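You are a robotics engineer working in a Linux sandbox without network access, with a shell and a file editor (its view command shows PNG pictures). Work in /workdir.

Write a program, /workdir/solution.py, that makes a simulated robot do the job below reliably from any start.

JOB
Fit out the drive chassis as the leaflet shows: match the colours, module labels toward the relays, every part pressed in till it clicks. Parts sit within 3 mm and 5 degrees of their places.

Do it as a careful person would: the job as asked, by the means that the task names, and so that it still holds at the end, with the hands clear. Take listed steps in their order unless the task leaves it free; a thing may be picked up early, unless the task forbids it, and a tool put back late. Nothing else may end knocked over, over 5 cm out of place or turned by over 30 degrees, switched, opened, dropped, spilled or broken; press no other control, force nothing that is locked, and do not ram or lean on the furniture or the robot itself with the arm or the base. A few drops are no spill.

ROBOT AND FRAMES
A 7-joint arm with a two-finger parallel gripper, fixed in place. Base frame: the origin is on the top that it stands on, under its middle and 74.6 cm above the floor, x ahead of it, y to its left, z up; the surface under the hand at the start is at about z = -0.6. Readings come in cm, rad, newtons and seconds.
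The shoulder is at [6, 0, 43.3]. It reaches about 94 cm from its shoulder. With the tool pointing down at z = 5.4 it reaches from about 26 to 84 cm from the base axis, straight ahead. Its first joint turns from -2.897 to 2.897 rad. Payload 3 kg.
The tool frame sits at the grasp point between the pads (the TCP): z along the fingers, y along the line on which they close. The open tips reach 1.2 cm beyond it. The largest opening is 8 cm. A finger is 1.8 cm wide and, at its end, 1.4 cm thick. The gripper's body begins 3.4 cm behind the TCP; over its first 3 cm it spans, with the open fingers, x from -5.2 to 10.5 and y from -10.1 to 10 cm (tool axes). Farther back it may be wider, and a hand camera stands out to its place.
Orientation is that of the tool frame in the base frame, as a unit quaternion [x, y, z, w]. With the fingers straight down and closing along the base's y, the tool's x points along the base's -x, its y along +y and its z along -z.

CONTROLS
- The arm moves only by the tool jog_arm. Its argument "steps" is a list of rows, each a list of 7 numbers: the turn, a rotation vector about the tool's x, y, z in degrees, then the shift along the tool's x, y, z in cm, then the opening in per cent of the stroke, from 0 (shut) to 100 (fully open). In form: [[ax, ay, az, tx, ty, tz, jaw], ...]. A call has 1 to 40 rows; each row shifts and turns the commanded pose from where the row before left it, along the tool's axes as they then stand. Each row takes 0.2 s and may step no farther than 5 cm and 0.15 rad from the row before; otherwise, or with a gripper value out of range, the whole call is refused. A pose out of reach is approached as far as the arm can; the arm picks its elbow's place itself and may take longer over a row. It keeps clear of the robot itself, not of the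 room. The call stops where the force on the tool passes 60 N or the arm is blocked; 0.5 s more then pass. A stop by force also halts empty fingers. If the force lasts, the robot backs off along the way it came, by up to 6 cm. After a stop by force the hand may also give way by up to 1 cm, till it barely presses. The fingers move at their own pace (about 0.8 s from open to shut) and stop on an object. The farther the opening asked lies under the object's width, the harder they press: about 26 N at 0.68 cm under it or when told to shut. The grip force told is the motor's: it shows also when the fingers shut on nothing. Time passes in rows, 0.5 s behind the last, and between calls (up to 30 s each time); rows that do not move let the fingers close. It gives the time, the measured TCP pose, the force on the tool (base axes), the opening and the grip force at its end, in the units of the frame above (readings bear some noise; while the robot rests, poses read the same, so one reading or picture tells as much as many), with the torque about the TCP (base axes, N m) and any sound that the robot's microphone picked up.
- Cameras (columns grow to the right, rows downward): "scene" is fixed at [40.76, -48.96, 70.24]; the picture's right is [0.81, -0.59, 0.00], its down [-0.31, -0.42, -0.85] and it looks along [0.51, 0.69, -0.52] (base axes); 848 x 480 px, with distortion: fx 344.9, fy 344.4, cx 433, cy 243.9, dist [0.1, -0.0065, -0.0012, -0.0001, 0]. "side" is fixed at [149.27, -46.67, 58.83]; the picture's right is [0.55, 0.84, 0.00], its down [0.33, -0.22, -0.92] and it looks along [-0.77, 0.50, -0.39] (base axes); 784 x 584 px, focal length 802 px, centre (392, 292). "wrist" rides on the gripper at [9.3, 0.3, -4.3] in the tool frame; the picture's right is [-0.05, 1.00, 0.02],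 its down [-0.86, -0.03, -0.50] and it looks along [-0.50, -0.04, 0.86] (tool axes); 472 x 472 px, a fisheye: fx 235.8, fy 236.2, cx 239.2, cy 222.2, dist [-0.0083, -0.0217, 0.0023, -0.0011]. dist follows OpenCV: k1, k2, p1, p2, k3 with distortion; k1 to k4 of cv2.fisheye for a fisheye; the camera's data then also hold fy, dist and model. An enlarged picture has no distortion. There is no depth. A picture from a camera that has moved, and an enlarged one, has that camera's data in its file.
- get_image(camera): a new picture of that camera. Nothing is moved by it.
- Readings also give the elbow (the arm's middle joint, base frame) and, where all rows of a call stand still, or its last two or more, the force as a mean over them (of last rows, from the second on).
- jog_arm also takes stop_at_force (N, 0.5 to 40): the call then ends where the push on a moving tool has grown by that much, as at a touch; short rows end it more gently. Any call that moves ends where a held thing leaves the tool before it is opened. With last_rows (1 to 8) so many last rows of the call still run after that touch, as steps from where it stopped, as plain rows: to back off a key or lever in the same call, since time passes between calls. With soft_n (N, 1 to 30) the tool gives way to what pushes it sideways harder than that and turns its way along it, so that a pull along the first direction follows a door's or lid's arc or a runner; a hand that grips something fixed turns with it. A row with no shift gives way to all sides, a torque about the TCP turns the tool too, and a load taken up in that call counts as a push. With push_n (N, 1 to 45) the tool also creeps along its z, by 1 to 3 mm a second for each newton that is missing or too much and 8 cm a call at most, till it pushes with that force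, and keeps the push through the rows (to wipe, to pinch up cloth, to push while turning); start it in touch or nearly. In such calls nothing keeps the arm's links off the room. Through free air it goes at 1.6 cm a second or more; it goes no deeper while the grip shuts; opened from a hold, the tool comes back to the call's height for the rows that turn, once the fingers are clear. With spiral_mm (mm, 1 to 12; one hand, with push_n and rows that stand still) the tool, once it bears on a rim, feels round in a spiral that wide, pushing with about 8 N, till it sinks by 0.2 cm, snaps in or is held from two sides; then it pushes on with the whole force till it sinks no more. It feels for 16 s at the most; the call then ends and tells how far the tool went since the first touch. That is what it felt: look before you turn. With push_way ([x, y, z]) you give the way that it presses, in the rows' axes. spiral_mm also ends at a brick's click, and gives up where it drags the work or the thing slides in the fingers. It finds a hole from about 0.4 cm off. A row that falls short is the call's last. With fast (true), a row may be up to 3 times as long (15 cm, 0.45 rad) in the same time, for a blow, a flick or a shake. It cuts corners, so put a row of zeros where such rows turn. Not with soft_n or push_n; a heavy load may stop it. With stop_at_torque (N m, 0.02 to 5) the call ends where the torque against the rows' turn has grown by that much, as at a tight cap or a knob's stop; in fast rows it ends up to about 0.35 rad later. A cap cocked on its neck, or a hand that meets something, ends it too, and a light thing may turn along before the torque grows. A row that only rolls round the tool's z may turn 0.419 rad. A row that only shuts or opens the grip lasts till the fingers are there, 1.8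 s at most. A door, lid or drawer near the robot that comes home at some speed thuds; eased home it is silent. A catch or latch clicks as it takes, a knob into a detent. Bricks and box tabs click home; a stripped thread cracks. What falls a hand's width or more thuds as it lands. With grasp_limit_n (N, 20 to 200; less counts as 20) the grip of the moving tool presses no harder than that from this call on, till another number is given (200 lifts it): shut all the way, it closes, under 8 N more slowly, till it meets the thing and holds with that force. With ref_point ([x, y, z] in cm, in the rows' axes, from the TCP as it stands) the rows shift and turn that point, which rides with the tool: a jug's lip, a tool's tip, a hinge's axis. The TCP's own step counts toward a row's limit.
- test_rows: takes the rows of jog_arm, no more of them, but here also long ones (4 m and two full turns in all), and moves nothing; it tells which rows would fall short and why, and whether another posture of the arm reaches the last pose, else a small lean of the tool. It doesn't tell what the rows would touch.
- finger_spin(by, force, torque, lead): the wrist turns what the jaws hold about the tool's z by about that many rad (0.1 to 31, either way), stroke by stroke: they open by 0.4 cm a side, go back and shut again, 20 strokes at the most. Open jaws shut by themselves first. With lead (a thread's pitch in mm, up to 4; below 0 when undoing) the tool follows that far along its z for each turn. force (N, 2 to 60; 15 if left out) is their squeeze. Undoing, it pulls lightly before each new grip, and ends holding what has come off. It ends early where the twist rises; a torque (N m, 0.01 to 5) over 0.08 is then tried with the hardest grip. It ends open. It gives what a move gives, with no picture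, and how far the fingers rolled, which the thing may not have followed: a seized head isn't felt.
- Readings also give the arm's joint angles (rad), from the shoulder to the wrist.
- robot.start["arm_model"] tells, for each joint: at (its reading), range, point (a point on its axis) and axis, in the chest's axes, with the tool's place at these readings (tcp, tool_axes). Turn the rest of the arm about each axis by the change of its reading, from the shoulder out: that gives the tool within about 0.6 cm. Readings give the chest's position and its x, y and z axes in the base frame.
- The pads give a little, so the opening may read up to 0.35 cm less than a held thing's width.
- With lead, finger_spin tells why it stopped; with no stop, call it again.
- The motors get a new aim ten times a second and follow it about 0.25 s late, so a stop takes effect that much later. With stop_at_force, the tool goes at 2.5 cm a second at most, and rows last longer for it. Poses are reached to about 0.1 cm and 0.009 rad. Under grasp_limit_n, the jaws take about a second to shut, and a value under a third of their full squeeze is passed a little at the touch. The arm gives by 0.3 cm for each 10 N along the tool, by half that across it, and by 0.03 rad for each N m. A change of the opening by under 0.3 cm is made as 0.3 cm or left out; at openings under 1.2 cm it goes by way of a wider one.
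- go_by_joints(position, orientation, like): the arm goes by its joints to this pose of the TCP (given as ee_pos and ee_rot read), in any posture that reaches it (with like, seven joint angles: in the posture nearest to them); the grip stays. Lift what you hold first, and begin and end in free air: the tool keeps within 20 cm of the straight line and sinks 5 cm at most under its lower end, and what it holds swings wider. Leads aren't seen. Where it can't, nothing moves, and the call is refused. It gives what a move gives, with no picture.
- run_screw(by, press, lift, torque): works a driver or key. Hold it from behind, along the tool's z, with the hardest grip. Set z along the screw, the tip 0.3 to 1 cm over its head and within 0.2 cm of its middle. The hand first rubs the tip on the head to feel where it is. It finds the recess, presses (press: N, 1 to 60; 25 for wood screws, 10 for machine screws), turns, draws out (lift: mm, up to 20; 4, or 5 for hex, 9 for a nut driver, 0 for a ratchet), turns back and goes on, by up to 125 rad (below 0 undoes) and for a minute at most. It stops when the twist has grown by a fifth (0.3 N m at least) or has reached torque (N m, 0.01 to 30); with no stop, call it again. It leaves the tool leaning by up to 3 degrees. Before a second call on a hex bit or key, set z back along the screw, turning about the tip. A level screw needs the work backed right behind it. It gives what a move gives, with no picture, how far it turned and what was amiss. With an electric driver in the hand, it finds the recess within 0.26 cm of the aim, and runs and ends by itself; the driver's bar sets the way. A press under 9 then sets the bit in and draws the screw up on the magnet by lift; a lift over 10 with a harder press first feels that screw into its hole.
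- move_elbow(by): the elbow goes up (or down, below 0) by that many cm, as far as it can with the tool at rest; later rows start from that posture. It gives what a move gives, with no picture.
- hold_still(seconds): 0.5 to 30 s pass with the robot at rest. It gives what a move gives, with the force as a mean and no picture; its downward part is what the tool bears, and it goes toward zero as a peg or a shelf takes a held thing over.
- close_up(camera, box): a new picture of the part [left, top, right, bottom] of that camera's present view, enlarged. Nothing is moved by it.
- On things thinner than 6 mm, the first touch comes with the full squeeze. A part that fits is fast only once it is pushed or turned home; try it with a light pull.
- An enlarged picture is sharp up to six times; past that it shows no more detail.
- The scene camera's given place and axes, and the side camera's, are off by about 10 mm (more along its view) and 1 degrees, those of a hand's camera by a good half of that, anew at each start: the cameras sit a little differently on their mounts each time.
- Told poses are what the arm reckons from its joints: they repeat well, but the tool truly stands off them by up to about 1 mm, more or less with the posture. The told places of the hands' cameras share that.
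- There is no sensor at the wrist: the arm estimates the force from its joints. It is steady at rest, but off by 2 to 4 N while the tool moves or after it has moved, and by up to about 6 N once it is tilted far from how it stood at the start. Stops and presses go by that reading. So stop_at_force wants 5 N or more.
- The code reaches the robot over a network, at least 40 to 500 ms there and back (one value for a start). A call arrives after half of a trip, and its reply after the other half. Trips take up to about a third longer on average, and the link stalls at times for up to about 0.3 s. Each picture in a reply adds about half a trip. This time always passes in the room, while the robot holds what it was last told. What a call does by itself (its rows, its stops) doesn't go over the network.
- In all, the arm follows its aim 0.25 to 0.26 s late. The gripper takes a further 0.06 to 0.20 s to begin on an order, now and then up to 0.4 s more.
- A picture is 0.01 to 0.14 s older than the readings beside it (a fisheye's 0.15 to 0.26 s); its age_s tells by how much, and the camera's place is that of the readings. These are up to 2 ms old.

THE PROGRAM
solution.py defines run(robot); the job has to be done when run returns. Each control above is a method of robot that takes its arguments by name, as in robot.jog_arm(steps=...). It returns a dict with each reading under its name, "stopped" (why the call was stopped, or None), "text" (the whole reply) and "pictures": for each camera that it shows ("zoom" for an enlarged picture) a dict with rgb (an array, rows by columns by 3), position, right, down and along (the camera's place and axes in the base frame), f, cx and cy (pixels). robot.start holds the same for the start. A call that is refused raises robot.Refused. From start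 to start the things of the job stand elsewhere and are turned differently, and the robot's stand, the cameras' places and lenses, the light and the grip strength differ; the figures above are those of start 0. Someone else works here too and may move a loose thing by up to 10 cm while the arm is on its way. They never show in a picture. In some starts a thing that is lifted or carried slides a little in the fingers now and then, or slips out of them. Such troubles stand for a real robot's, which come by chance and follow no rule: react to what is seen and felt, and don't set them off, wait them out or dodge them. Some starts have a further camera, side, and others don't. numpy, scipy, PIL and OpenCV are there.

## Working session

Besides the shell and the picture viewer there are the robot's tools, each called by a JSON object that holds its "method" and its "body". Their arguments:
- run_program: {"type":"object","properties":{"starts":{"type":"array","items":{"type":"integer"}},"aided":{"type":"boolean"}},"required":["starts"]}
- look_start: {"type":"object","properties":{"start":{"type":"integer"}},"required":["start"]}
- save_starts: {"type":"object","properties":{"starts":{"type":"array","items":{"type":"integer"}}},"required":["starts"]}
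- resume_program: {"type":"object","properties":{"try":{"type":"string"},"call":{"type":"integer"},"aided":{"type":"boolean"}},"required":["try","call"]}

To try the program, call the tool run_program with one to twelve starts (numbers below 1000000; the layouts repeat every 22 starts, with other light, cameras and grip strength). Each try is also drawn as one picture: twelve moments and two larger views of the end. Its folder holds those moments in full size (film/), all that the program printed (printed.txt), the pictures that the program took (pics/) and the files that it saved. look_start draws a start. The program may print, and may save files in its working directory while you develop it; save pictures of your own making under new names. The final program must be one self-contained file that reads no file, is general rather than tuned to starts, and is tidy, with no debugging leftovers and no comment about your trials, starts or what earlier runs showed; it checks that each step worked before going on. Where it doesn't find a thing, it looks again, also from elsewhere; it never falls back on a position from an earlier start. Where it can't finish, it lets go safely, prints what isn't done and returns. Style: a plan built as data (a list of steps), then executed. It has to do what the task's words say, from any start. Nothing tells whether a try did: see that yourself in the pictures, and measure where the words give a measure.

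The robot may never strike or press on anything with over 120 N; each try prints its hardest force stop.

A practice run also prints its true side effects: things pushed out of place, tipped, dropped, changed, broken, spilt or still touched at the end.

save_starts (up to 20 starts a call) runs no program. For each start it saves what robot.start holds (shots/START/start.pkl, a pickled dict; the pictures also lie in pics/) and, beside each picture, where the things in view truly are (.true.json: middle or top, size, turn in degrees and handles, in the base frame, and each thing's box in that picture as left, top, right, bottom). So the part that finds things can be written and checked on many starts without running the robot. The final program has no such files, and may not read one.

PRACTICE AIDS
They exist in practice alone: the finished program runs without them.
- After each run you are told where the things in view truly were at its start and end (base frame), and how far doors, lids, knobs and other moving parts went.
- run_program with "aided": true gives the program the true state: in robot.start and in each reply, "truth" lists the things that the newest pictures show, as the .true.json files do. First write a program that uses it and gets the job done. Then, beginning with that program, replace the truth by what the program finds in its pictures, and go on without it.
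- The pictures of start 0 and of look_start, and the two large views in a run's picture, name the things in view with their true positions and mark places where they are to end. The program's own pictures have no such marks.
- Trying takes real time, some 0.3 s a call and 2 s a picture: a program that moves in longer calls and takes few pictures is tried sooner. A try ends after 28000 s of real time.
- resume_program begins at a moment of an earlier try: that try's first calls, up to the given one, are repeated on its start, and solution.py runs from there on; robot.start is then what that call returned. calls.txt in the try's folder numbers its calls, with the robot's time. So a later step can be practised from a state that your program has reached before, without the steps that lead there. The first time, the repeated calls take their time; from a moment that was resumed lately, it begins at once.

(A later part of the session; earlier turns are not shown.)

```bash
cd /workdir/dev && cat src/80_planning.py
```

```text
# ---------------------------------------------------------------- choosing grips and places

PAD = np.array(list(itertools.product(np.linspace(-0.8, 0.8, 9), [0], np.linspace(-0.5, 1.1, 9))))
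PAD_MIDDLE, PAD_AREA = 0.3, 3.24
EXTRA_MOVE, AWKWARD, NO_GRIP = 3.0, 4.0, 16.0
OVERTRAVEL = 0.25
EASY_REACH = 55
TAKING, LEAVING = {1.6: 0, 1.0: 0.4, 0.6: 1.5}, {1.2: 0, 0.7: 0.2, 0.35: 1.0}


@dataclass
class Grips:
    """Ways to hold a part: tool poses in its frame, its width there, the opening to come with, the area held, costs."""
    tools: np.ndarray
    widths: np.ndarray
    openings: np.ndarray
    areas: np.ndarray
    costs: np.ndarray

    def __getitem__(self, chosen):
        return Grips(*(column[chosen] for column in vars(self).values()))

    def charged(self, extra):
        """These grips at a further cost, without those for which it is infinite."""
        return replace(self, costs=self.costs + extra)[np.isfinite(extra)]


def groups_of(rows):
    """The first of each kind of equal rows, and each row's kind."""
    _, first, kinds = np.unique(np.round(rows).astype(int), axis=0, return_index=True, return_inverse=True)
    return first, kinds


def leaning_axes(leans, step):
    """Tool axes that point down but for these pitches and rolls, turned all round in steps of so many degrees."""
    upright = with_up(-Z, np.arange(0, 360, step))
    return np.concatenate([upright @ turn(X * roll * DEG) @ turn(Y * pitch * DEG) for pitch, roll in leans])


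def grips_across(shape, axis):
    """Tool poses that close along this axis of the part, from all round it; its width there; the areas held."""
    solids = shape.solids
    high, low = solids.reach(axis).max(), -solids.reach(-axis).max()
    across = np.arange(-6, 7) * 0.16 * (shape.high[0] + 0.5)
    along = np.arange(-3, 4) * 0.46 * np.sqrt(shape.high[2])
    spots = ([0], along[2:5], along[1:]) if axis[0] else (across, [0], along[1:]) if axis[1] else (across, along[3:5], [0])
    first = with_up(axis, [0])[0, 0]
    axes = np.concatenate([turn(np.outer(np.arange(0, 360, 7.5) * DEG, axis))
                           @ np.column_stack([np.cross(way, first), way, first]) for way in (axis, -axis)])
    middles = np.array(list(itertools.product(*spots)))[:, None] + (high + low) / 2 * axis
    tools = pose(axes, middles - PAD_MIDDLE * axes[:, :, 2]).reshape(-1, 4, 4)
    tools = tools[room_for(hand_boxes(high - low)[6:], tools, solids).min(1) > 0.3]

    pads = (PAD @ tools[:, :3, :3].transpose(0, 2, 1) + tools[:, None, :3, 3]).reshape(-1, 3)
    areas = PAD_AREA
    for way in (axis, -axis):
        faces = [solids[i] for i in np.flatnonzero(solids.reach(way) > solids.reach(way).max() - 0.17)]
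        touched = [face.distances(pads + np.outer((face.poses[0, :3, 3] - pads) @ axis, axis))[0] < 0 for face in faces]
        areas = np.minimum(areas, PAD_AREA * np.any(touched, 0).reshape(len(tools), -1).mean(1))
    return tools[areas > 0.2], high - low, areas[areas > 0.2]


@cache
def grips_for(shape, kind):
    """Grips on a part's opposite faces. Those from top to foot hold poorly and are a last resort."""
    sets = [grips_across(shape, axis) for axis in (X, Y, Z)]
    if kind == "battery":
        tools, width, areas = sets[0]
        centred = np.abs(tools[:, 1, 3] + PAD_MIDDLE * tools[:, 1, 2]) < 0.1
        sets[:2] = [(spin @ tools, width, (1 + centred) * areas) for spin in pose(with_up(Z, range(0, 180, 15)))]
    tools, widths, areas = zip(*sets)
    tools, widths, areas = np.concatenate(tools), np.repeat(widths, [len(a) for a in areas]), np.concatenate(areas)
    lever = np.linalg.norm(tools[:, :3, 3] + PAD_MIDDLE * tools[:, :3, 2], axis=1)
    return Grips(tools, widths, widths + 1.0, areas, 1.2 / areas + 0.2 * lever + AWKWARD * np.abs(tools[:, 2, 1]))


def tightness(tools, openings, obstacles, boxes=slice(None)):
    """A cost for how close the hand comes to the obstacles, infinite where it would touch them."""
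    costs, fingers = np.zeros(len(tools)), (np.arange(len(hand_boxes(0).poses)) < 6)[boxes]
    for opening in np.unique(openings):
        chosen = openings == opening
        spare = room_for(hand_boxes(opening)[boxes], tools[chosen], obstacles, 1.6) - np.where(fingers, 0.08, 0.2)
        costs[chosen] = np.where(spare < 0, np.inf, 2 * np.exp(-spare.clip(0) / np.where(fingers, 0.12, 0.35))).max(1)
    return costs


def best_openings(tools, widths, margins, obstacles):
    """How far to open the fingers at each of these poses, and what their tightness costs."""
    openings, costs = widths + 0.0, np.full(len(tools), np.inf)
    for margin, extra in margins.items():
        chosen = np.flatnonzero(costs > extra)
        tried = np.minimum(widths[chosen] + margin, Arm.STROKE)
        cost = tightness(tools[chosen], tried, obstacles) + extra
        better = cost <= costs[chosen]
        openings[chosen[better]], costs[chosen[better]] = tried[better], cost[better]
    return openings, costs


@dataclass
class Goal:
    """Poses that a part may be put in, and what it costs to finish from each. A holder has a hole for it."""
    poses: np.ndarray
    costs: np.ndarray
    floor: float
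    holder: Thing = None


@dataclass
class Move:
    cost: float
    grip: Grips
    T: np.ndarray
    holder: Thing


class Planner:
    """Plans the next move of a part: into its seat, else to stand it up, else to lay it where it can be stood up."""

    def __init__(self, bench, part, shunned=(), without=()):
        self.bench, self.part, self.shunned = bench, part, shunned
        overhang = [bench.leaflet.boxes()[0].moved(pose(at=-depth * Z)) for depth in (4, 8, 12)]
        self.things, self.table = sum(overhang, bench.things(part, *without)), slab(bench.table)
        self.grips = grips_for(part.shape, part.kind)

    def effort(self, tools):
        """The arm's cost for each of these tool poses, infinite where it can't come down to them."""
        return self.bench.arm.model.postures(tools, self.things + self.table, lift=10)[1]

    def strain(self, tools):
        """The effort for many poses, which similar ones share; more near poses that have failed."""
        if not len(tools):
            return np.zeros(0)
        stretch = np.maximum(np.linalg.norm(tools[:, :3, 3] - self.bench.arm.model.shoulder, axis=1) - 82, 0) ** 2 / 5
        first, kinds = groups_of(np.c_[20 * tools[:, :3, 1], 20 * tools[:, :3, 2], stretch])
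        costs = self.effort(tools[first])[kinds]
        for T in self.shunned:
            costs += 4 * np.exp(8 * (dot(tools[:, :3, :3], T[:3, :3]).sum(1) - 3) - np.linalg.norm(tools[:, :3, 3] - T[:3, 3], axis=1) / 5)
        return costs

    def face_up(self, direction):
        """The part's direction that points up when it rests on the face most nearly opposite to this one."""
        face = nearest_face(direction)
        return unit(face + abs(face[0]) * SLOPE_WHEN_LYING.get(self.part.kind, 0) * Z)

    def picks(self, more=Boxes()):
        """The grips with which the part can be taken from where it is, even with more things about."""
        T, grips = self.part.T, self.grips
        grips = grips[grips.tools[:, :3, 2] @ T[2, :3] < -0.45]
        grips = grips.charged(tightness(T @ grips.tools, grips.openings, self.table))
        openings, costs = best_openings(T @ grips.tools, grips.widths, TAKING, self.things + more)
        grips = replace(grips, openings=openings).charged(costs)
        tools = T @ grips.tools
        grips = grips.charged(self.strain(tools) + 1 + tools[:, 2, 2])
        return grips[grips.costs < NO_GRIP]

    def askew_pick(self):
        """The best grip that isn't square to the part's faces, so that it turns as the fingers shut; or None."""
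        T, boxes = self.part.T, self.part.boxes()
        axes = leaning_axes(itertools.product((0, -8, 8, -16, 16, -28, 28, -40, -52), (0, -15, 15)), 7.5)
        closing, middle = axes[:, :, 1], boxes.poses[0, :3, 3]
        square = np.abs(closing @ T[:3, :3])
        ends = np.array([(boxes.reach(way).max(), -boxes.reach(-way).max()) for way in closing])
        centred = middle + (ends.mean(1) - closing @ middle)[:, None] * closing - PAD_MIDDLE * axes[:, :, 2]
        sets = [(pose(axes, centred + rise * Z + aside * np.cross(closing, Z)), np.round(ends @ (1, -1), 1),
                 30 * (1 - square.max(1)) + 2 * square[:, 2] + 2 * rise + 2 * abs(aside) + 1 + axes[:, 2, 2])
                for rise in np.arange(0, boxes.reach(Z).max() - middle[2] + 0.45, 0.25) for aside in (0, -0.6, 0.6)]
        tools, widths, costs = (np.concatenate(column) for column in zip(*sets))
        grips = Grips(inverse(T) @ tools, widths, widths, 0 * widths, costs)
        grips = grips[np.isfinite(tightness(tools, 0 * widths, self.things + self.table, slice(6, None)))]
        openings, costs = best_openings(T @ grips.tools, grips.widths, TAKING, self.things + self.table + boxes.grown(-0.1))
        grips = replace(grips, openings=openings).charged(costs)
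        grips = grips.charged(self.strain(T @ grips.tools))
        return grips[grips.costs.argmin()] if len(grips.costs) else None

    def price(self, grips, goal):
        """The cost of each grip at each pose of the goal. Only the likelier grips are worked out."""
        prices = np.full((len(grips.costs), len(goal.poses)), np.inf)
        tools = goal.poses[0] @ grips.tools
        likely = np.flatnonzero(tools[:, 2, 2] < -0.45)
        tools, openings = tools[likely], grips.widths[likely] + 0.9
        floor = slab(goal.floor)
        overhanging = 1 + tightness(tools, openings, floor, slice(8)) + tightness(tools, openings, self.table)
        guess = grips.costs[likely] + np.minimum(tightness(tools, openings, floor), overhanging)
        kinds = groups_of(np.c_[20 * tools[:, :3, 1], 20 * tools[:, :3, 2]])[1]
        for kind in np.unique(kinds):
            guess[kinds == kind] += 0.3 * guess[kinds == kind].argsort().argsort()
        likely = likely[guess.argsort()[:min(400 // len(goal.poses), np.isfinite(guess).sum())]]

        tools = (goal.poses @ grips.tools[likely, None]).reshape(-1, 4, 4)
        costs = best_openings(tools, np.repeat(grips.widths[likely], len(goal.poses)), LEAVING, self.things + self.table)[1]
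        costs[np.isfinite(costs)] += self.strain(tools[np.isfinite(costs)])
        prices[likely] = costs.reshape(-1, len(goal.poses)) + grips.costs[likely, None] + goal.costs
        return prices

    def free_spots(self, count):
        """Roomy points on the mat and on the trays' tops, well within reach, and their costs."""
        bench, radius = self.bench, np.linalg.norm(self.part.shape.high[1:])
        cells = MAP_CELLS[::3, ::3][bench.from_edge[::3, ::3] > 10]
        points = np.c_[cells, np.full(len(cells), bench.table)]
        room = sum((thing.boxes() for thing in bench.trays), Boxes()).distances(points + Z).min(0) - radius
        for tray in bench.trays:
            local = apply(inverse(tray.T), points)[:, :2] / bench.scale
            slots = np.array(TRAY_SLOTS[tray.kind])
            from_slots = (np.abs(local[:, None] - slots[:, :2]) - slots[:, 2:] / 2).max(2).min(1)
            on_top = (np.abs(local) < np.array([10, 13]) - radius).all(1) & (from_slots > min(radius, 3))
            points[on_top, 2], room[on_top] = bench.table + tray.shape.high[2], np.inf
        others = bench.things(self.part, *bench.trays)
        room = np.minimum(room, others.distances(points + Z).min(0) - radius)
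        tall = (others + bench.planned()).distances(points + 8 * Z).min(0)
        overhead = (ROBOT_STAND + bench.leaflet.boxes()).distances(points + 12 * Z).min(0)
        costs = (((np.linalg.norm(cells - bench.arm.model.shoulder[:2], axis=1) - EASY_REACH) / 13) ** 2
                 + 3 * np.exp(-tall / 7) + 4 * np.exp(-overhead / 12) + 4 * np.exp(-room / 2)
                 + 0.012 * np.linalg.norm(points - self.part.T[:3, 3], axis=1)
                 + 0.012 * np.linalg.norm(points - bench.chassis.T[:3, 3], axis=1) + np.where(room > 2.5, 0, np.inf))
        for _ in range(count):
            best = costs.argmin()
            if np.isfinite(costs[best]):
                yield points[best], costs[best]
                costs[np.linalg.norm(points - points[best], axis=1) < 9] = np.inf

    def rests(self, up):
        """Goals on free flat spots, with this direction of the part pointing up."""
        height, turns = self.part.shape.solids.reach(-up).max(), with_up(up, range(0, 360, 30))
        return [Goal(pose(turns, point + height * Z), np.full(len(turns), cost), point[2])
                for point, cost in self.free_spots(3)]

    def stands(self):
        """Goals in which the part stands. A fuse's blade is too thin for that without a slot."""
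        if self.part.kind != "fuse":
            return self.rests(Z)
        bench, goals = self.bench, []
        tray, others = bench.trays[1], bench.things(self.part, *bench.fixtures)
        for x, y, width, _ in NARROW_SLOTS:
            poses = self.part.poses_in(tray.T, (x, y, TRAY_TOP + FUSE_SHOULDER))
            cost = 0.5 / width + 3 * np.exp(-bench.planned().distances(poses[:1, :3, 3]).min() / 7)
            if others.distances(poses[:1, :3, 3]).min() > 1.6:
                goals.append(Goal(poses, np.full(2, cost), bench.table + tray.shape.high[2], tray))
        return goals

    def leading_to(self, goals, next_goals, grips):
        """The goals, charged with the cost of going on from them to the next goals by these grips."""
        if not goals or not next_goals:
            return []
        grips = grips[grips.tools[:, :3, 2] @ goals[0].poses[0, 2, :3] < -0.45]
        grips = grips[np.isfinite(tightness(goals[0].poses[0] @ grips.tools, grips.openings, slab(goals[0].floor)))]
        onward = np.min([self.price(grips, goal).min(1) for goal in next_goals], 0)
        grips = grips.charged(onward - grips.costs + EXTRA_MOVE)
        return [replace(goal, costs=self.price(grips, goal).min(0, initial=np.inf)) for goal in goals]

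    def for_seating(self, grips):
        """The grips that can push the part home: from above, best on its broad sides and over its foot."""
        foot = (0, MODULE_FOOT_Y * (self.part.kind == "module"))
        lean, aside = 1 + grips.tools[:, 2, 2], np.linalg.norm(grips.tools[:, :2, 3] - foot, axis=1)
        endwise = np.abs(grips.tools[:, 1, 1]) * (self.part.kind != "battery")
        return grips.charged(np.where(lean < 0.16, 20 * lean + aside + 2.5 * endwise + 2 / grips.areas - 2 / PAD_AREA, np.inf))

    def stages(self, grips, seating):
        """Yields the grips and goals for one move, each stage a move farther from the seat than the last."""
        part, seat, firm = self.part, self.part.seats(), self.grips[self.grips.costs < AWKWARD]
        rim = seat[0, 2, 3] + part.shape.low[2] + FOOT_LENGTH[part.kind] * self.bench.scale
        seat = [Goal(shifted(seat, -OVERTRAVEL * Z), np.zeros(len(seat)), rim, part.holder)]
        if seating:
            yield self.for_seating(grips), seat
        stands = self.leading_to(self.stands(), seat, self.for_seating(firm))
        yield grips, stands
        up = part.T[2, :3]
        yield grips, [goal for side in (X, -X) if side @ up > -0.5
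                      for goal in self.leading_to(self.rests(self.face_up(side)), stands, firm)]
        yield grips, [replace(goal, costs=goal.costs + 10 * EXTRA_MOVE) for goal in self.rests(self.face_up(up))]

    def best_move(self, grips, goal):
        """The cheapest move to the goal with one of these grips."""
        part, prices = self.part, self.price(grips, goal)
        grip, place = np.unravel_index(prices.argsort(axis=None)[:40], prices.shape)
        efforts = self.effort(part.T @ grips.tools[grip]) + self.effort(goal.poses[place] @ grips.tools[grip])
        costs = np.where(np.isfinite(efforts), prices[grip, place], np.inf)
        T = shifted(goal.poses[place[costs.argmin()]], OVERTRAVEL * Z * (goal.holder is part.holder))
        return Move(costs.min(), grips[grip[costs.argmin()]], T, goal.holder)

    def choose(self, grips, seating=True):
        """The best move with one of these grips, or None."""
        moves, best = [], None
        for usable, goals in self.stages(grips, seating) if len(grips.costs) else ():
            moves += [self.best_move(usable, goal) for goal in goals if len(usable.costs)]
            best = min((move for move in moves if move.cost < np.inf), key=lambda move: move.cost, default=None)
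            if best and best.cost < min((goal.costs.min() for goal in goals), default=0) + grips.costs.min() + 2 * EXTRA_MOVE:
                break
        return best

    def refuge(self, grip):
        """The nearest pose at which the hand, turned as it is, sets the held part on a free spot; or None."""
        tool, middle = self.part.T @ grip.tools, self.part.T[:3, 3]
        part_depth = self.part.boxes().reach(-Z).max() + middle[2]
        hand_depth = hand_boxes(grip.openings).moved(tool).reach(-Z).max() + middle[2] + 0.3
        for point, _ in sorted(self.free_spots(5), key=lambda spot: np.linalg.norm(spot[0] - middle)):
            goal = shifted(tool[None], point - middle + max(part_depth, hand_depth) * Z)
            if hand_depth < part_depth + 2 and tightness(goal, grip.openings[None], self.things) + self.effort(goal) < np.inf:
                return goal[0]
        return None

    def touches(self):
        """Tool poses that put the shut fingertips on top of the part, and their costs.

        On a small part they bear with their whole end or with one corner; an edge laid across it can catch.
        """
        part, boxes = self.part, self.part.boxes()
        middle, normal = boxes.poses[0, :3, 3], part.T[:3, :3] @ nearest_face(part.T[2, :3])
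        axes = leaning_axes([(0, 0), *itertools.product((-20, 20, -40, -55), (-12, 0, 12))], 15)
        slopes = (normal @ axes)[:, :2]
        corners = np.sign(slopes) * (np.abs(slopes) > 0.13)
        usable = corners.all(1) | ~corners.any(1) | (part.kind == "module")
        lowest = dot(axes, np.c_[corners * (-0.9, -1.3), np.full(len(axes), 1.2)][:, None])[usable]
        axes, tools, costs = axes[usable], [], []
        leaning = (2.4 if part.kind == "module" else 7.0) * np.hypot(*axes[:, 2, :2].T)
        for aside in [0 * X] + [0.4 * part.shape.high[1] * heading(angle * DEG) for angle in range(0, 360, 60)]:
            depth = boxes.first_hit(middle + aside + 9 * Z, -Z[None])[0]
            if depth < 10:
                point = middle + aside + (9 - depth) * Z
                tools += list(pose(axes, point - lowest))
                costs += list(leaning + 1.5 * aside.any() + 3 * (boxes.reach(Z).max() - point[2]))
        tools = np.reshape(tools, (-1, 4, 4))
        costs = costs + tightness(tools, np.zeros(len(tools)), self.things + self.table)
        return tools[np.isfinite(costs)], costs[np.isfinite(costs)] + self.strain(tools[np.isfinite(costs)])

    def floors(self, points):
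        """The height of what is under each of these points, seen from far above."""
        eye = self.part.T[:3, 3] + 2000 * Z
        return eye[2] + (self.things + self.table).first_hit(eye, points - eye) * (points - eye)[:, 2]

    def rests_on(self, thing):
        return room_for(self.part.shape.solids, shifted(self.part.T, -0.6 * Z), thing.boxes()).min() < -0.1

    def slides(self):
        """Straight ways along which the part can slide, also up onto a tray that it is propped on.

        Gives them, the part's flat poses at their ends, and the room round it there: none where it can't lie flat.
        """
        bench, part, up = self.bench, self.part, self.face_up(self.part.T[2, :3])
        solids, normal = part.shape.solids, part.T[:3, :3] @ up
        flat = nudged(part.T, np.r_[np.cross(normal, Z), (solids.reach(-up).max() - part.T[2, 3]) * Z])
        ways = np.array([np.outer(np.arange(0, 13, 0.5), heading(angle * DEG)) for angle in range(0, 360, 10)])

        def free_from(T):
            room = room_for(solids, shifted(T, ways + 0.3 * Z), self.things).min(2)
            return np.minimum.accumulate(room, 1) > min(0.2, room[0, 0] - 0.06)

        free = free_from(part.T)
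        on_smooth_side = abs(up[0]) > 0.9 and part.T[2, 2] > -0.1
        if on_smooth_side and normal[2] < 0.98 and any(self.rests_on(tray) for tray in bench.trays):
            uphill = unit(ways) @ unit(normal * (1, 1, 0)) < -0.75
            free |= uphill & free_from(shifted(flat, (bench.table + TRAY_TOP * bench.scale) * Z))
        ways = ways[:, 3::3][free[:, 3::3]]
        floors = np.array([self.floors(part.T[:3, 3] + ways + 0.6 * part.shape.high[1] * side) for side in (X, Y, -X, -Y)])
        ends = shifted(flat, ways + np.outer(floors.max(0), Z))
        return ways, ends, room_for(solids, shifted(ends, 0.3 * Z), self.things).min(1) * (np.ptp(floors, axis=0) < 0.3)

    def awkwardness(self, ends, room):
        """Roughly how hard the part is to take at each of these flat poses."""
        part, places = self.part, ends[:, :3, 3]
        grips = self.grips[(self.grips.costs < AWKWARD) & (self.grips.tools[:, :3, 2] @ self.face_up(part.T[2, :3]) < -0.85)]
        grips = grips[np.argsort(grips.costs)]
        grips = grips[groups_of(np.c_[2 * grips.tools[:, :3, 1], 3 * grips.tools[:, :3, 2]])[0]]
        tools = (shifted(ends, Z)[:, None] @ grips.tools).reshape(-1, 4, 4)
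        taking = tightness(tools, np.tile(np.minimum(grips.widths + 2.4, 9), len(ends)), self.things.grown(0.4))
        taking = taking.reshape(len(ends), len(grips.costs)).min(1, initial=NO_GRIP)
        reach, before = (np.abs(np.linalg.norm((at - self.bench.arm.model.shoulder)[..., :2], axis=-1) - EASY_REACH)
                         for at in (places, part.T[:3, 3]))
        reach[reach > max(24, before - 3)] = np.inf
        return (np.where((room > 0.1) & (reach < 24), taking, NO_GRIP) + 2 * np.exp(-room.clip(0) / 1.5)
                + 3 * np.exp(-self.things.distances(places + 7 * Z).min(0) / 8) + 0.5 * np.maximum(reach - 21, 0))

    def drag(self, worst, former_places=()):
        """The best pose and way for dragging the part under the fingertips, or None if that costs more than worst."""
        (tools, costs), (ways, ends, room), best = self.touches(), self.slides(), None
        tools, costs = tools[np.isfinite(costs)], costs[np.isfinite(costs)]
        rolling = NO_GRIP * (self.part.kind == "battery")
        at_ends = self.awkwardness(ends, room) + 0.12 * np.linalg.norm(ways, axis=1) + rolling
        for place in former_places:
            at_ends += 0.5 + 6 * np.exp(-np.linalg.norm(ends[:, :2, 3] - place[:2], axis=1) / 2)
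        for i in at_ends.argsort()[:40]:
            if at_ends[i] + 0.5 * costs.min(initial=np.inf) < worst:
                steps = np.linspace(0, ways[i], int(np.linalg.norm(ways[i])) + 2)[1:]
                total = costs + np.max([tightness(shifted(tools, step), 0 * costs, self.things) for step in steps], 0)
                total[np.isfinite(total)] += self.strain(shifted(tools[np.isfinite(total)], ways[i]))
                if at_ends[i] + 0.5 * total.min() < worst:
                    worst, best = at_ends[i] + 0.5 * total.min(), (tools[total.argmin()], ways[i])
        return best

    def blocker(self):
        """The nearest loose part without which this one could be taken, at once or after a drag; or None."""
        def distance(other):
            return gap(other.T, self.part.T)[0]

        loose = sorted((other for other in self.bench.parts if other is not self.part and other.T is not None
                        and not other.seated and distance(other) < 16), key=distance)
        for gone in [[other] for other in loose] + [loose] * (len(loose) > 1):
            freed = Planner(self.bench, self.part, without=gone)
            if len(freed.picks().costs) or freed.drag(NO_GRIP):
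                return gone[0]
        return None

    def in_the_way(self):
        """Whether the part touches the chassis, or would be hard to take once the modules stand beside it."""
        part, planned = self.part, self.bench.planned()
        return self.rests_on(self.bench.chassis) or (room_for(part.shape.solids, part.T, planned, 10.0).min() < 10
                                                     and self.picks(planned).costs.min(initial=np.inf) > AWKWARD)
```

```bash
cd /workdir/dev && cat src/40_arm.py src/10_geometry.py
```

```text
# ---------------------------------------------------------------- the arm

STRAIGHTEST_ELBOW, FARTHEST_LEFT = 0.6, 1.95
GRIP_FORCE = 25


class Setback(Exception):
    """A step didn't go as planned; the scene has to be looked at again."""


class Refusal(Setback):
    """The robot turned a move down."""


class Kinematics:
    """Forward and inverse kinematics, for many postures at a time."""

    def __init__(self, start):
        model = start["arm_model"]
        chest = pose(np.array(start["chest axes"]).T, start["chest position"])
        self.zero = np.array(model["at"])
        self.low, self.high = np.array(model["range"]).T
        self.points = apply(chest, model["point"])
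        self.axes = unit(np.array(model["axis"]) @ chest[:3, :3].T)
        self.tool = chest @ pose(np.array(model["tool_axes"]).T, model["tcp"])
        self.shoulder = self.points[1]

    def forward(self, q):
        """Tool poses, and a point on each joint's axis and its direction."""
        T, points, axes = pose(at=np.zeros((len(q), 3))), [], []
        for point, axis, angle in zip(self.points, self.axes, (q - self.zero).T):
            points.append(T[:, :3, :3] @ point + T[:, :3, 3])
            axes.append(T[:, :3, :3] @ axis)
            K, angle = np.cross(np.eye(3), axis), angle[:, None, None]
            R = np.eye(3) + np.sin(angle) * K + (1 - np.cos(angle)) * (K @ K)
            T = T @ pose(R, point - R @ point)
        return T @ self.tool, np.stack(points, 1), np.stack(axes, 1)

    def jacobian(self, q):
        T, points, axes = self.forward(q)
        return T, np.concatenate([np.cross(axes, T[:, None, :3, 3] - points) / 30, axes], 2).transpose(0, 2, 1)

    def crowding(self, q):
        """How far each joint is into the last 0.6 rad of its range, with a sign."""
        return np.maximum(q - self.high + 0.6, 0) + np.minimum(q - self.low - 0.6, 0)

    def solve(self, targets, q, easing=14):
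        """Postures for the targets, from the seeds q, and which of them reach."""
        q = np.array(np.broadcast_to(q, (len(targets), 7)))
        low, high = self.low + 0.1, self.high - 0.1
        low[3], high[0] = STRAIGHTEST_ELBOW, FARTHEST_LEFT
        for step in range(easing + 10):
            T, J = self.jacobian(q)
            if step > easing:
                J *= ((low < q) & (q < high))[:, None]
            error = np.c_[(targets[:, :3, 3] - T[:, :3, 3]) / 30,
                          turn_vector(targets[:, :3, :3] @ T[:, :3, :3].transpose(0, 2, 1))]
            ease = -(q * (0, 0, 0.35, 0, 0.08, 0, 0) + self.crowding(q))[..., None] * (step < easing)
            Jt = J.transpose(0, 2, 1)
            damping = np.eye(6) * (3e-3 if step < easing else 5e-4)
            change = (Jt @ np.linalg.solve(J @ Jt + damping, error[..., None] - J @ ease) + ease)[..., 0]
            q = np.clip(q + change / np.maximum(1, np.abs(change).max(1, keepdims=True) / 0.6), low, high)
        return q, np.linalg.norm(error, axis=1) < 3e-3

    def strain(self, q):
        """A cost for postures that are twisted, near a joint's end or nearly singular."""
        weakest = np.linalg.svd(self.jacobian(q)[1], compute_uv=False)[:, -1]
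        return (0.6 * np.abs(q[:, 2]) + 0.3 * np.abs(q[:, 4]) + 5 * (self.crowding(q) ** 2).sum(1)
                + 8 * np.maximum(0.22 - weakest, 0))

    def seeds(self, targets):
        """Six postures to start from for each target."""
        way = targets[:, :3, 3] - 15 * targets[:, :3, 2] - self.shoulder
        wrists = [(0, 0.4), (0, -2.2), (1.3, -0.8), (1.3, -2.8), (-1.3, 1.2), (-1.3, -1.2)]
        q = np.array([[(0, 0.5, 0, 2.0, roll, 0.8, spin) for roll, spin in wrists]] * len(targets))
        q[:, :, 0] = np.arctan2(way[:, 1], way[:, 0])[:, None]
        return q

    def link_room(self, q, obstacles):
        """How far the elbow, forearm and wrist stay from the obstacles."""
        _, points, axes = self.forward(q)
        elbow, wrist, along, across = points[:, 3], points[:, 5], axes[:, 4], axes[:, 5]
        balls = [(elbow, 9.0), (wrist, 5.5), (wrist + 7.5 * across, 6.0), (wrist + 8 * across - 8 * along, 4.5),
                 (wrist + 5 * across - 16 * along, 5.0), (wrist - 23 * along, 6.5), (wrist - 32 * along, 7.0)]
        return np.min([obstacles.distances(at).min(0) - radius for at, radius in balls], axis=0)

    def postures(self, targets, obstacles, near=None, lift=0.0):
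        """The easiest posture for each target from which the tool can rise by lift, and its cost: infinite if none."""
        seeds = self.seeds(targets)
        count = seeds.shape[1]
        targets = np.repeat(targets, count, 0)
        q, reached = self.solve(targets, seeds.reshape(-1, 7))
        if lift and reached.any():
            reached[reached.copy()] = self.solve(shifted(targets[reached], lift * Z), q[reached], 3)[1]
        cost = self.strain(q) + (0 if near is None else 0.05 * np.abs(q - near).sum(1))
        cost = np.where(reached & (self.link_room(q, obstacles) > 1.0), cost, np.inf).reshape(-1, count)
        return q.reshape(-1, count, 7)[np.arange(len(cost)), cost.argmin(1)], cost.min(1)

    def halfway(self, a, b):
        """A posture between these two, at their mean height, with the line on which the fingers close level."""
        A, T, B = self.forward(np.linspace(a, b, 3))[0]
        levelling = np.arcsin(T[2, 1].clip(-1, 1)) * unit(np.cross(Z, T[:3, 1]))
        return self.solve(nudged(T, np.r_[levelling, ((A + B) / 2 - T)[2, 3] * Z])[None], (a + b) / 2, 0)[0][0]

    def level_way(self, a, b, splits=3):
        """Postures that lead from a to b with that line kept nearly level."""
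        slopes = np.abs(self.forward(np.linspace(a, b, 9))[0][:, 2, 1])
        if splits == 0 or slopes.max() < max(slopes[0], slopes[-1]) + 0.12:
            return [b]
        middle = self.halfway(a, b)
        return self.level_way(a, middle, splits - 1) + self.level_way(middle, b, splits - 1)


def room_for(boxes, tools, obstacles, enough=3.0):
    """The clearance of each box that rides on the tool, for each of the tool's poses."""
    return obstacles.clearance(tools[..., None, :, :] @ boxes.poses, boxes.halves, enough)


class Arm:
    """Moves the robot and takes its wrist pictures."""

    STROKE = 8.0

    def __init__(self, robot):
        self.robot = robot
        self.model = Kinematics(robot.start)
        self.opening = self.STROKE
        self.load = Boxes()
        self.clicked = False
        self.mount_error, self.joint_errors = np.eye(4), np.zeros(7)
        self.read(robot.start)
        self.aim = self.tool
        self.lens = View(robot.start["pictures"]["wrist"], self.joints)
        self.told_mount = inverse(self.tool) @ self.lens.told

    @property
    def mount(self):
        return self.told_mount @ self.mount_error

    @property
    def holding(self):
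        return self.opening == 0 and self.width > 0.3

    def deviation(self, q):
        """What turns a told pose into the true one, in this posture."""
        true, told = self.model.forward(np.array([q + self.joint_errors, q]))[0]
        return true @ inverse(told)

    def correct(self, views):
        for view in views:
            view.camera = self.deviation(view.joints) @ view.told @ self.mount_error

    def read(self, reply):
        self.joints = np.array(reply["joint angles"])
        self.tool = self.deviation(self.joints) @ pose(Rotation.from_quat(reply["ee_rot"]).as_matrix(), reply["ee_pos"])
        self.width = reply["grip_width"]
        self.force = np.array(reply["force"])

    def command(self, name, goal, **arguments):
        """Sends a moving call. Gives why it was stopped, if it was."""
        try:
            reply = getattr(self.robot, name)(**arguments)
        except self.robot.Refused as refusal:
            raise Refusal(f"a move was refused: {refusal}") from None
        self.read(reply)
        for sound in re.findall(r"\b(snap|click|pop)", " ".join(re.findall("heard:.*", reply["text"]))):
            self.clicked = sound != "pop"
        self.aim = self.tool if reply["stopped"] or goal is None else goal
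        return reply["stopped"]

    def jog(self, goal, pace=1.5, **options):
        """A straight move of the commanded pose, at pace cm a row."""
        spin, way = turn_vector(self.aim[:3, :3].T @ goal[:3, :3]), goal[:3, 3] - self.aim[:3, 3]
        count = min(40, int(max(np.linalg.norm(way) / pace, np.linalg.norm(spin) / 0.1)) + 1)
        rows = [[*(spin / count / DEG), *(way / count @ self.aim[:3, :3] @ turn(spin * i / count)),
                 100 * self.opening / self.STROKE] for i in range(count)]
        return self.command("jog_arm", goal, steps=np.array(rows).tolist(), **options)

    def glide(self, goal, pace, **options):
        """A straight move that isn't to be stopped."""
        if why := self.jog(goal, pace, **options):
            raise Setback(why)

    def grip(self, opening):
        self.opening = float(np.clip(opening, 0, self.STROKE))
        self.jog(self.aim, grasp_limit_n=GRIP_FORCE)

    def settle(self):
        self.command("hold_still", self.aim, seconds=0.5)

    def route(self, goal, q, obstacles):
        """Postures that lead to q clear of the obstacles, or None.

        A part is carried level: should it come loose, it then drops clear instead of wedging and shooting out.
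        """
        riders = hand_boxes(max(self.width, self.opening)) + self.load

        def room(postures):
            tools = self.model.forward(postures)[0]
            return np.minimum(room_for(riders, tools, obstacles).min(1), self.model.link_room(postures, obstacles))

        ends = np.array([self.joints, q])
        at_ends = room(ends)

        def clear(a, b):
            postures = np.linspace(a, b, int(np.abs(a - b).max() / 0.025) + 2)
            from_ends = np.abs(postures[:, None] - ends).max(2)
            return (room(postures) > np.minimum(1.5, (at_ends - 0.15 + 2 * from_ends).min(1))).all()

        def by_way_of(*stops):
            legs = zip((self.joints, *stops), (*stops, q))
            stops = [posture for a, b in legs for posture in (self.model.level_way(a, b) if self.holding else [b])]
            return stops if all(clear(a, b) for a, b in zip([self.joints] + stops, stops)) else None

        def raised(T, posture, height, outward):
            away = unit((T[:3, 3] - self.model.shoulder) * (1, 1, 0))
            found, reached = self.model.solve(shifted(T, Z * max(0, height - T[2, 3]) + outward * away)[None], posture, 3)
            return found[0] if reached[0] else posture

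        if way := by_way_of():
            return way
        top = max(self.tool[2, 3], goal[2, 3])
        for rise, outward in ((2, 0), (6, 0), (11, 0), (11, 8), (18, 5), (26, 5), (36, 5), (36, -6)):
            first, last = raised(self.tool, self.joints, top + rise, outward), raised(goal, q, top + rise, outward)
            middle = self.model.halfway(first, last)
            middle = raised(self.model.forward(middle[None])[0][0], middle, top + rise, outward)
            for stops in ([last], [first], [first, last], [first, middle, last]):
                if way := by_way_of(*stops):
                    return way
        return None

    def travel(self, goal, obstacles, q=None):
        """Goes by the joints to the goal. Tells whether there was a way."""
        if q is None:
            found, cost = self.model.postures(goal[None], obstacles, self.joints)
            if np.isinf(cost[0]) or room_for(hand_boxes(self.width) + self.load, goal, obstacles).min() < 1.0:
                return False
            q = found[0]
        stops = self.route(goal, q, obstacles)
        try:
            for posture in stops or ():
                self.swing(posture, goal if posture is q else None)
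        except Refusal:
            return False
        return stops is not None

    def swing(self, q, goal=None, longest=1.5):
        """A move by the joints, in legs short enough for the arm to take the direct way."""
        postures = np.linspace(self.joints, q, int(np.abs(q - self.joints).max() / longest) + 2)[1:]
        tools = self.model.forward(postures)[0]
        if goal is not None:
            tools[-1] = goal
        for T, posture in zip(tools, postures):
            told = inverse(self.deviation(posture)) @ T
            try:
                why = self.command("go_by_joints", T, position=told[:3, 3].tolist(), like=posture.tolist(),
                                   orientation=Rotation.from_matrix(told[:3, :3]).as_quat().tolist())
            except Refusal:
                if longest < 0.3:
                    raise
                why = self.swing(posture, T, longest / 2.5)
            if why:
                raise Setback(why)

    def develop(self, picture):
        view = View(picture, self.joints)
        self.correct([view])
        view.hand = hand_boxes(self.width + 0.4)[:7].moved(self.tool).grown(0.1)
        return view

    def wide_view(self):
        return self.develop(self.robot.get_image(camera="wrist")["pictures"]["wrist"])

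    def close_view(self, point, radius):
        """An enlarged picture of what lies within the radius of the point."""
        lens = self.lens
        lens.camera = self.tool @ self.mount
        half = max(30, lens.focal[0] * np.arctan2(radius, np.linalg.norm(point - lens.eye)))
        half = min(half, 0.55 * lens.focal[0])
        off = lens.project(point) - lens.centre
        while np.linalg.norm(np.abs(off) + half) > 0.92 * lens.focal[0]:
            off *= 0.95
        box = np.clip([lens.centre + off - half, lens.centre + off + half], 0, lens.size)
        reply = self.robot.close_up(camera="wrist", box=[int(v) for v in box.ravel()])
        return self.develop(reply["pictures"]["zoom"])

    def facing_down(self, point, yaw=0.0, pitch=0.0, roll=0.0):
        """Tool axes over the point; at zero degrees the camera is on the robot's side."""
        inward = turn(Z * yaw * DEG) @ unit((self.model.shoulder - point) * (1, 1, 0))
        return np.column_stack([inward, np.cross(inward, Z), -Z]) @ turn(X * roll * DEG) @ turn(Y * pitch * DEG)

    def with_camera_at(self, eye, axes):
        return pose(axes, eye - axes @ self.mount[:3, 3])


"""Fits out the drive chassis: modules, terminal plugs, relays, fuses and the clock battery.

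Everything is found with the wrist camera, by fitting box models to the edges in its pictures.
Lengths are in cm, poses are 4 x 4 matrices in the base frame.
"""
import itertools
import re
from dataclasses import dataclass, replace
from functools import cache, partial

import cv2
import numpy as np
from scipy.optimize import least_squares
from scipy.sparse import csr_matrix
from scipy.spatial.transform import Rotation

X, Y, Z = np.eye(3)
DEG = np.pi / 180


# ---------------------------------------------------------------- geometry

def unit(v):
    return v / (np.linalg.norm(v, axis=-1, keepdims=True) + 1e-12)


def dot(a, b):
    return np.einsum("...i,...i->...", a, b)


def turn(vector):
    return Rotation.from_rotvec(vector).as_matrix()


def turn_vector(matrix):
    return Rotation.from_matrix(matrix).as_rotvec()


def pose(rotation=np.eye(3), at=(0, 0, 0)):
    batch = np.broadcast_shapes(np.shape(rotation)[:-2], np.shape(at)[:-1])
    T = np.zeros(batch + (4, 4))
    T[..., :3, :3], T[..., :3, 3], T[..., 3, 3] = rotation, at, 1
    return T


def inverse(T):
    return np.linalg.inv(T)


def shifted(T, by):
    return pose(at=by) @ T


def apply(T, points):
    return np.asarray(points) @ T[:3, :3].T + T[:3, 3]


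def heading(angle):
    return np.array([np.cos(angle), np.sin(angle), 0.0])


def nearest_face(direction):
    return max((X, -X, Y, -Y, Z, -Z), key=direction.dot)


def with_up(up, yaws):
    """Orientations in which the part's direction up points up, turned by these degrees."""
    side = unit(np.cross(Y if abs(up[1]) < 0.9 else Z, up))
    return turn(np.outer(yaws, Z) * DEG) @ np.array([side, np.cross(up, side), up])


def gap(A, B):
    """Distance and angle in degrees between two poses."""
    return (np.linalg.norm(A[:3, 3] - B[:3, 3]),
            np.linalg.norm(turn_vector(A[:3, :3].T @ B[:3, :3])) / DEG)


class Boxes:
    """A set of solid boxes, each with a pose and half sizes."""

    def __init__(self, poses=(), halves=()):
        self.poses = np.reshape(poses, (-1, 4, 4))
        self.halves = np.reshape(halves, (-1, 3))

    def __add__(self, other):
        return Boxes(np.r_[self.poses, other.poses], np.r_[self.halves, other.halves])

    def __getitem__(self, chosen):
        return Boxes(self.poses[chosen], self.halves[chosen])

    def moved(self, T):
        return Boxes(T @ self.poses, self.halves)

    def grown(self, by):
        return Boxes(self.poses, np.maximum(self.halves + by, 0.01))

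    def reach(self, way):
        """How far each box reaches in this direction."""
        return self.poses[:, :3, 3] @ way + dot(np.abs(way @ self.poses[:, :3, :3]), self.halves)

    def distances(self, points):
        """Signed distance of each point from each box, as boxes by points."""
        local = (points[None] - self.poses[:, None, :3, 3]) @ self.poses[:, :3, :3]
        over = np.abs(local) - self.halves[:, None]
        outside = np.maximum(over, 0)
        return np.sqrt(dot(outside, outside)) + np.minimum(over.max(-1), 0)

    def near(self, point, radius):
        return self[self.distances(np.array([point]))[:, 0] < radius]

    def clearance(self, poses, halves, enough=3.0):
        """How far other boxes stay from these, by their separating axes; at most enough."""
        batch = poses.shape[:-2]
        poses, halves = poses.reshape(-1, 4, 4), np.broadcast_to(halves, batch + (3,)).reshape(-1, 3)
        room = np.full(len(poses), enough)
        reach = dot(np.abs(poses[:, :3, :3]), halves[:, None]) + enough
        for T, half in zip(self.poses, self.halves):
            apart = poses[:, :3, 3] - T[:3, 3]
            close = np.flatnonzero((np.abs(apart) < reach + np.abs(T[:3, :3]) @ half).all(1) & (room > -0.5))
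            if not len(close):
                continue
            R, t, size = T[:3, :3].T @ poses[close, :3, :3], apart[close] @ T[:3, :3], halves[close]
            A, i, j = np.abs(R), [1, 2, 0], [2, 0, 1]
            own = np.abs(t) - half - dot(A, size[:, None])
            other = np.abs((t[:, None] @ R)[:, 0]) - size - half @ A
            crossed = (np.abs(t[:, j, None] * R[:, i] - t[:, i, None] * R[:, j])
                       - half[i, None] * A[:, j] - half[j, None] * A[:, i]
                       - size[:, None, i] * A[:, :, j] - size[:, None, j] * A[:, :, i])
            crossed = np.where(A < 0.995, crossed / np.sqrt(np.maximum(1 - A ** 2, 1e-3)), -np.inf)
            room[close] = np.minimum(room[close], np.c_[own, other, crossed.reshape(-1, 9)].max(1))
        return room.reshape(batch)

    def first_hit(self, eye, rays):
        """Where each ray first enters a box, in multiples of its length."""
        hit = np.full(len(rays), np.inf)
        ways = unit(rays)
        for T, half in zip(self.poses, self.halves):
            to_box = T[:3, 3] - eye
            slack = to_box @ to_box - half @ half
            aimed = np.flatnonzero(ways @ to_box > (np.sqrt(slack) if slack > 0 else -np.inf))
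            if len(aimed):
                pace = 1 / (T[:3, :3].T @ rays[aimed].T + 1e-12)
                middle, spread = (to_box @ T[:3, :3])[:, None] * pace, half[:, None] * np.abs(pace)
                enter, leave = (middle - spread).max(0), (middle + spread).min(0)
                hit[aimed] = np.minimum(hit[aimed], np.where((enter < leave) & (enter > 0), enter, np.inf))
        return hit


class Shape:
    """A rigid model: solids, points along its edges and painted points on its faces.

    Extents are given at full size, as (low, high) or as a width about zero.
    """

    def __init__(self, scale, spacing):
        self.scale, self.spacing = scale, spacing
        self.solids = Boxes()
        self.lines = []
        self.skin = np.zeros((0, 6))
        self.paint = np.zeros(0, "U8")

    def bounds(self, *extents):
        spans = [(-e / 2, e / 2) if np.isscalar(e) else sorted(e) for e in extents]
        return self.scale * np.array(spans, float).T

    def line(self, a, b, normal, other, bevel=0.0, outline_only=False, fine=False):
        count = int(np.linalg.norm(b - a) / self.scale / self.spacing + 0.77) or 1
        for t in (np.arange(count) + 0.8) / (count + 0.6):
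            self.lines.append([*(a + t * (b - a)), *unit(b - a), *normal, *other, bevel, outline_only, fine])

    def solid(self, x, y, z):
        low, high = self.bounds(x, y, z)
        self.solids += Boxes(pose(at=(low + high) / 2), (high - low) / 2)
        return (low + high) / 2, (high - low) / 2

    def coat(self, points, normals, paint):
        self.skin = np.r_[self.skin, np.c_[points, np.broadcast_to(normals, np.shape(points))]]
        self.paint = np.r_[self.paint, [paint] * len(points)]

    def box(self, x, y, z, paint="", bevel=0.0, joined=()):
        """A solid box. Faces whose normals are listed in joined have no edges of their own."""
        middle, half = self.solid(x, y, z)
        faces = [n for n in (X, -X, Y, -Y, Z, -Z) if not any(n @ j > 0.5 for j in joined)]
        for n, m in itertools.combinations(faces, 2):
            if n @ m == 0:
                corner, along = middle + (n + m) * half, np.cross(n, m) * (half - bevel)
                self.line(corner - along, corner + along, n, m, bevel)
        for n in faces if paint else ():
            counts = np.where(n, 1, np.ceil(half / self.spacing / 1.5)).astype(int)
            grid = np.array(list(itertools.product(*[(2 * np.arange(c) + 1) / c - 1 for c in counts])))
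            self.coat(middle + (grid + n) * half, n, paint)

    def patch(self, x, y, z, normal=Z, paint=""):
        """A rectangle on a face: a label, or the mouth of a hole."""
        low, high = self.bounds(x, y, z)
        middle, half = (low + high) / 2, (high - low) / 2
        fine = np.median(half) < 0.15
        for n in (X, -X, Y, -Y, Z, -Z):
            if n @ normal == 0:
                along = np.cross(n, normal) * half
                self.line(middle + n * half - along, middle + n * half + along, normal, normal, fine=fine)
        self.paint[(np.abs(self.skin[:, :3] - middle) < half + 0.05).all(1)] = paint

    def ring(self, x, y, z, radius, normal=Z, height=0.0, paint=""):
        """A circular edge; with a height, also the wall of the drum behind it."""
        for angle in np.arange(24) * 15 * DEG:
            out, along = heading(angle), heading(angle + np.pi / 2)
            at = self.scale * (np.array([x, y, z]) + radius * out)
            self.lines.append([*at, *along, *normal, *out, 0, False, False])
            if height:
                wall = -self.scale * height * normal
                self.line(at, at + wall, heading(angle - 7.5 * DEG), heading(angle + 7.5 * DEG), 0, True)
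                self.coat(at + np.outer((0.15, 0.5, 0.85), wall), out, paint)

    def done(self):
        self.lines = np.array(self.lines)
        self.fine = self.lines[:, 14] > 0
        centres = self.solids.poses[:, :3, 3]
        self.low, self.high = (centres - self.solids.halves).min(0), (centres + self.solids.halves).max(0)
        return self

    def edges_from(self, eye, chosen=slice(None)):
        """Edge points as seen from eye (in the shape's frame), their directions and weights."""
        lines = self.lines[chosen]
        at, along, n, m = lines[:, 0:3], lines[:, 3:6], lines[:, 6:9], lines[:, 9:12]
        bevel, outline_only = lines[:, 12], lines[:, 13] > 0
        sight = unit(eye - at)
        front, back = np.maximum(dot(n, sight), dot(m, sight)), np.minimum(dot(n, sight), dot(m, sight))
        across = unit(np.cross(along, sight))
        across *= np.sign(dot(across, n + m))[:, None]
        bulge = np.where((back < 0)[:, None], across, unit(n + m))
        facing = np.where(outline_only, front > 0, np.clip(front / 0.2, 0, 1))
        weight = facing * np.where(back < 0, 1, np.where(outline_only, 0, np.where(bevel > 0.02, 0.3, 1)))
        return at + bevel[:, None] * (bulge - n - m), along, weight


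def span(middle, width):
    return middle - width / 2, middle + width / 2


def level(at):
    return at, at
```

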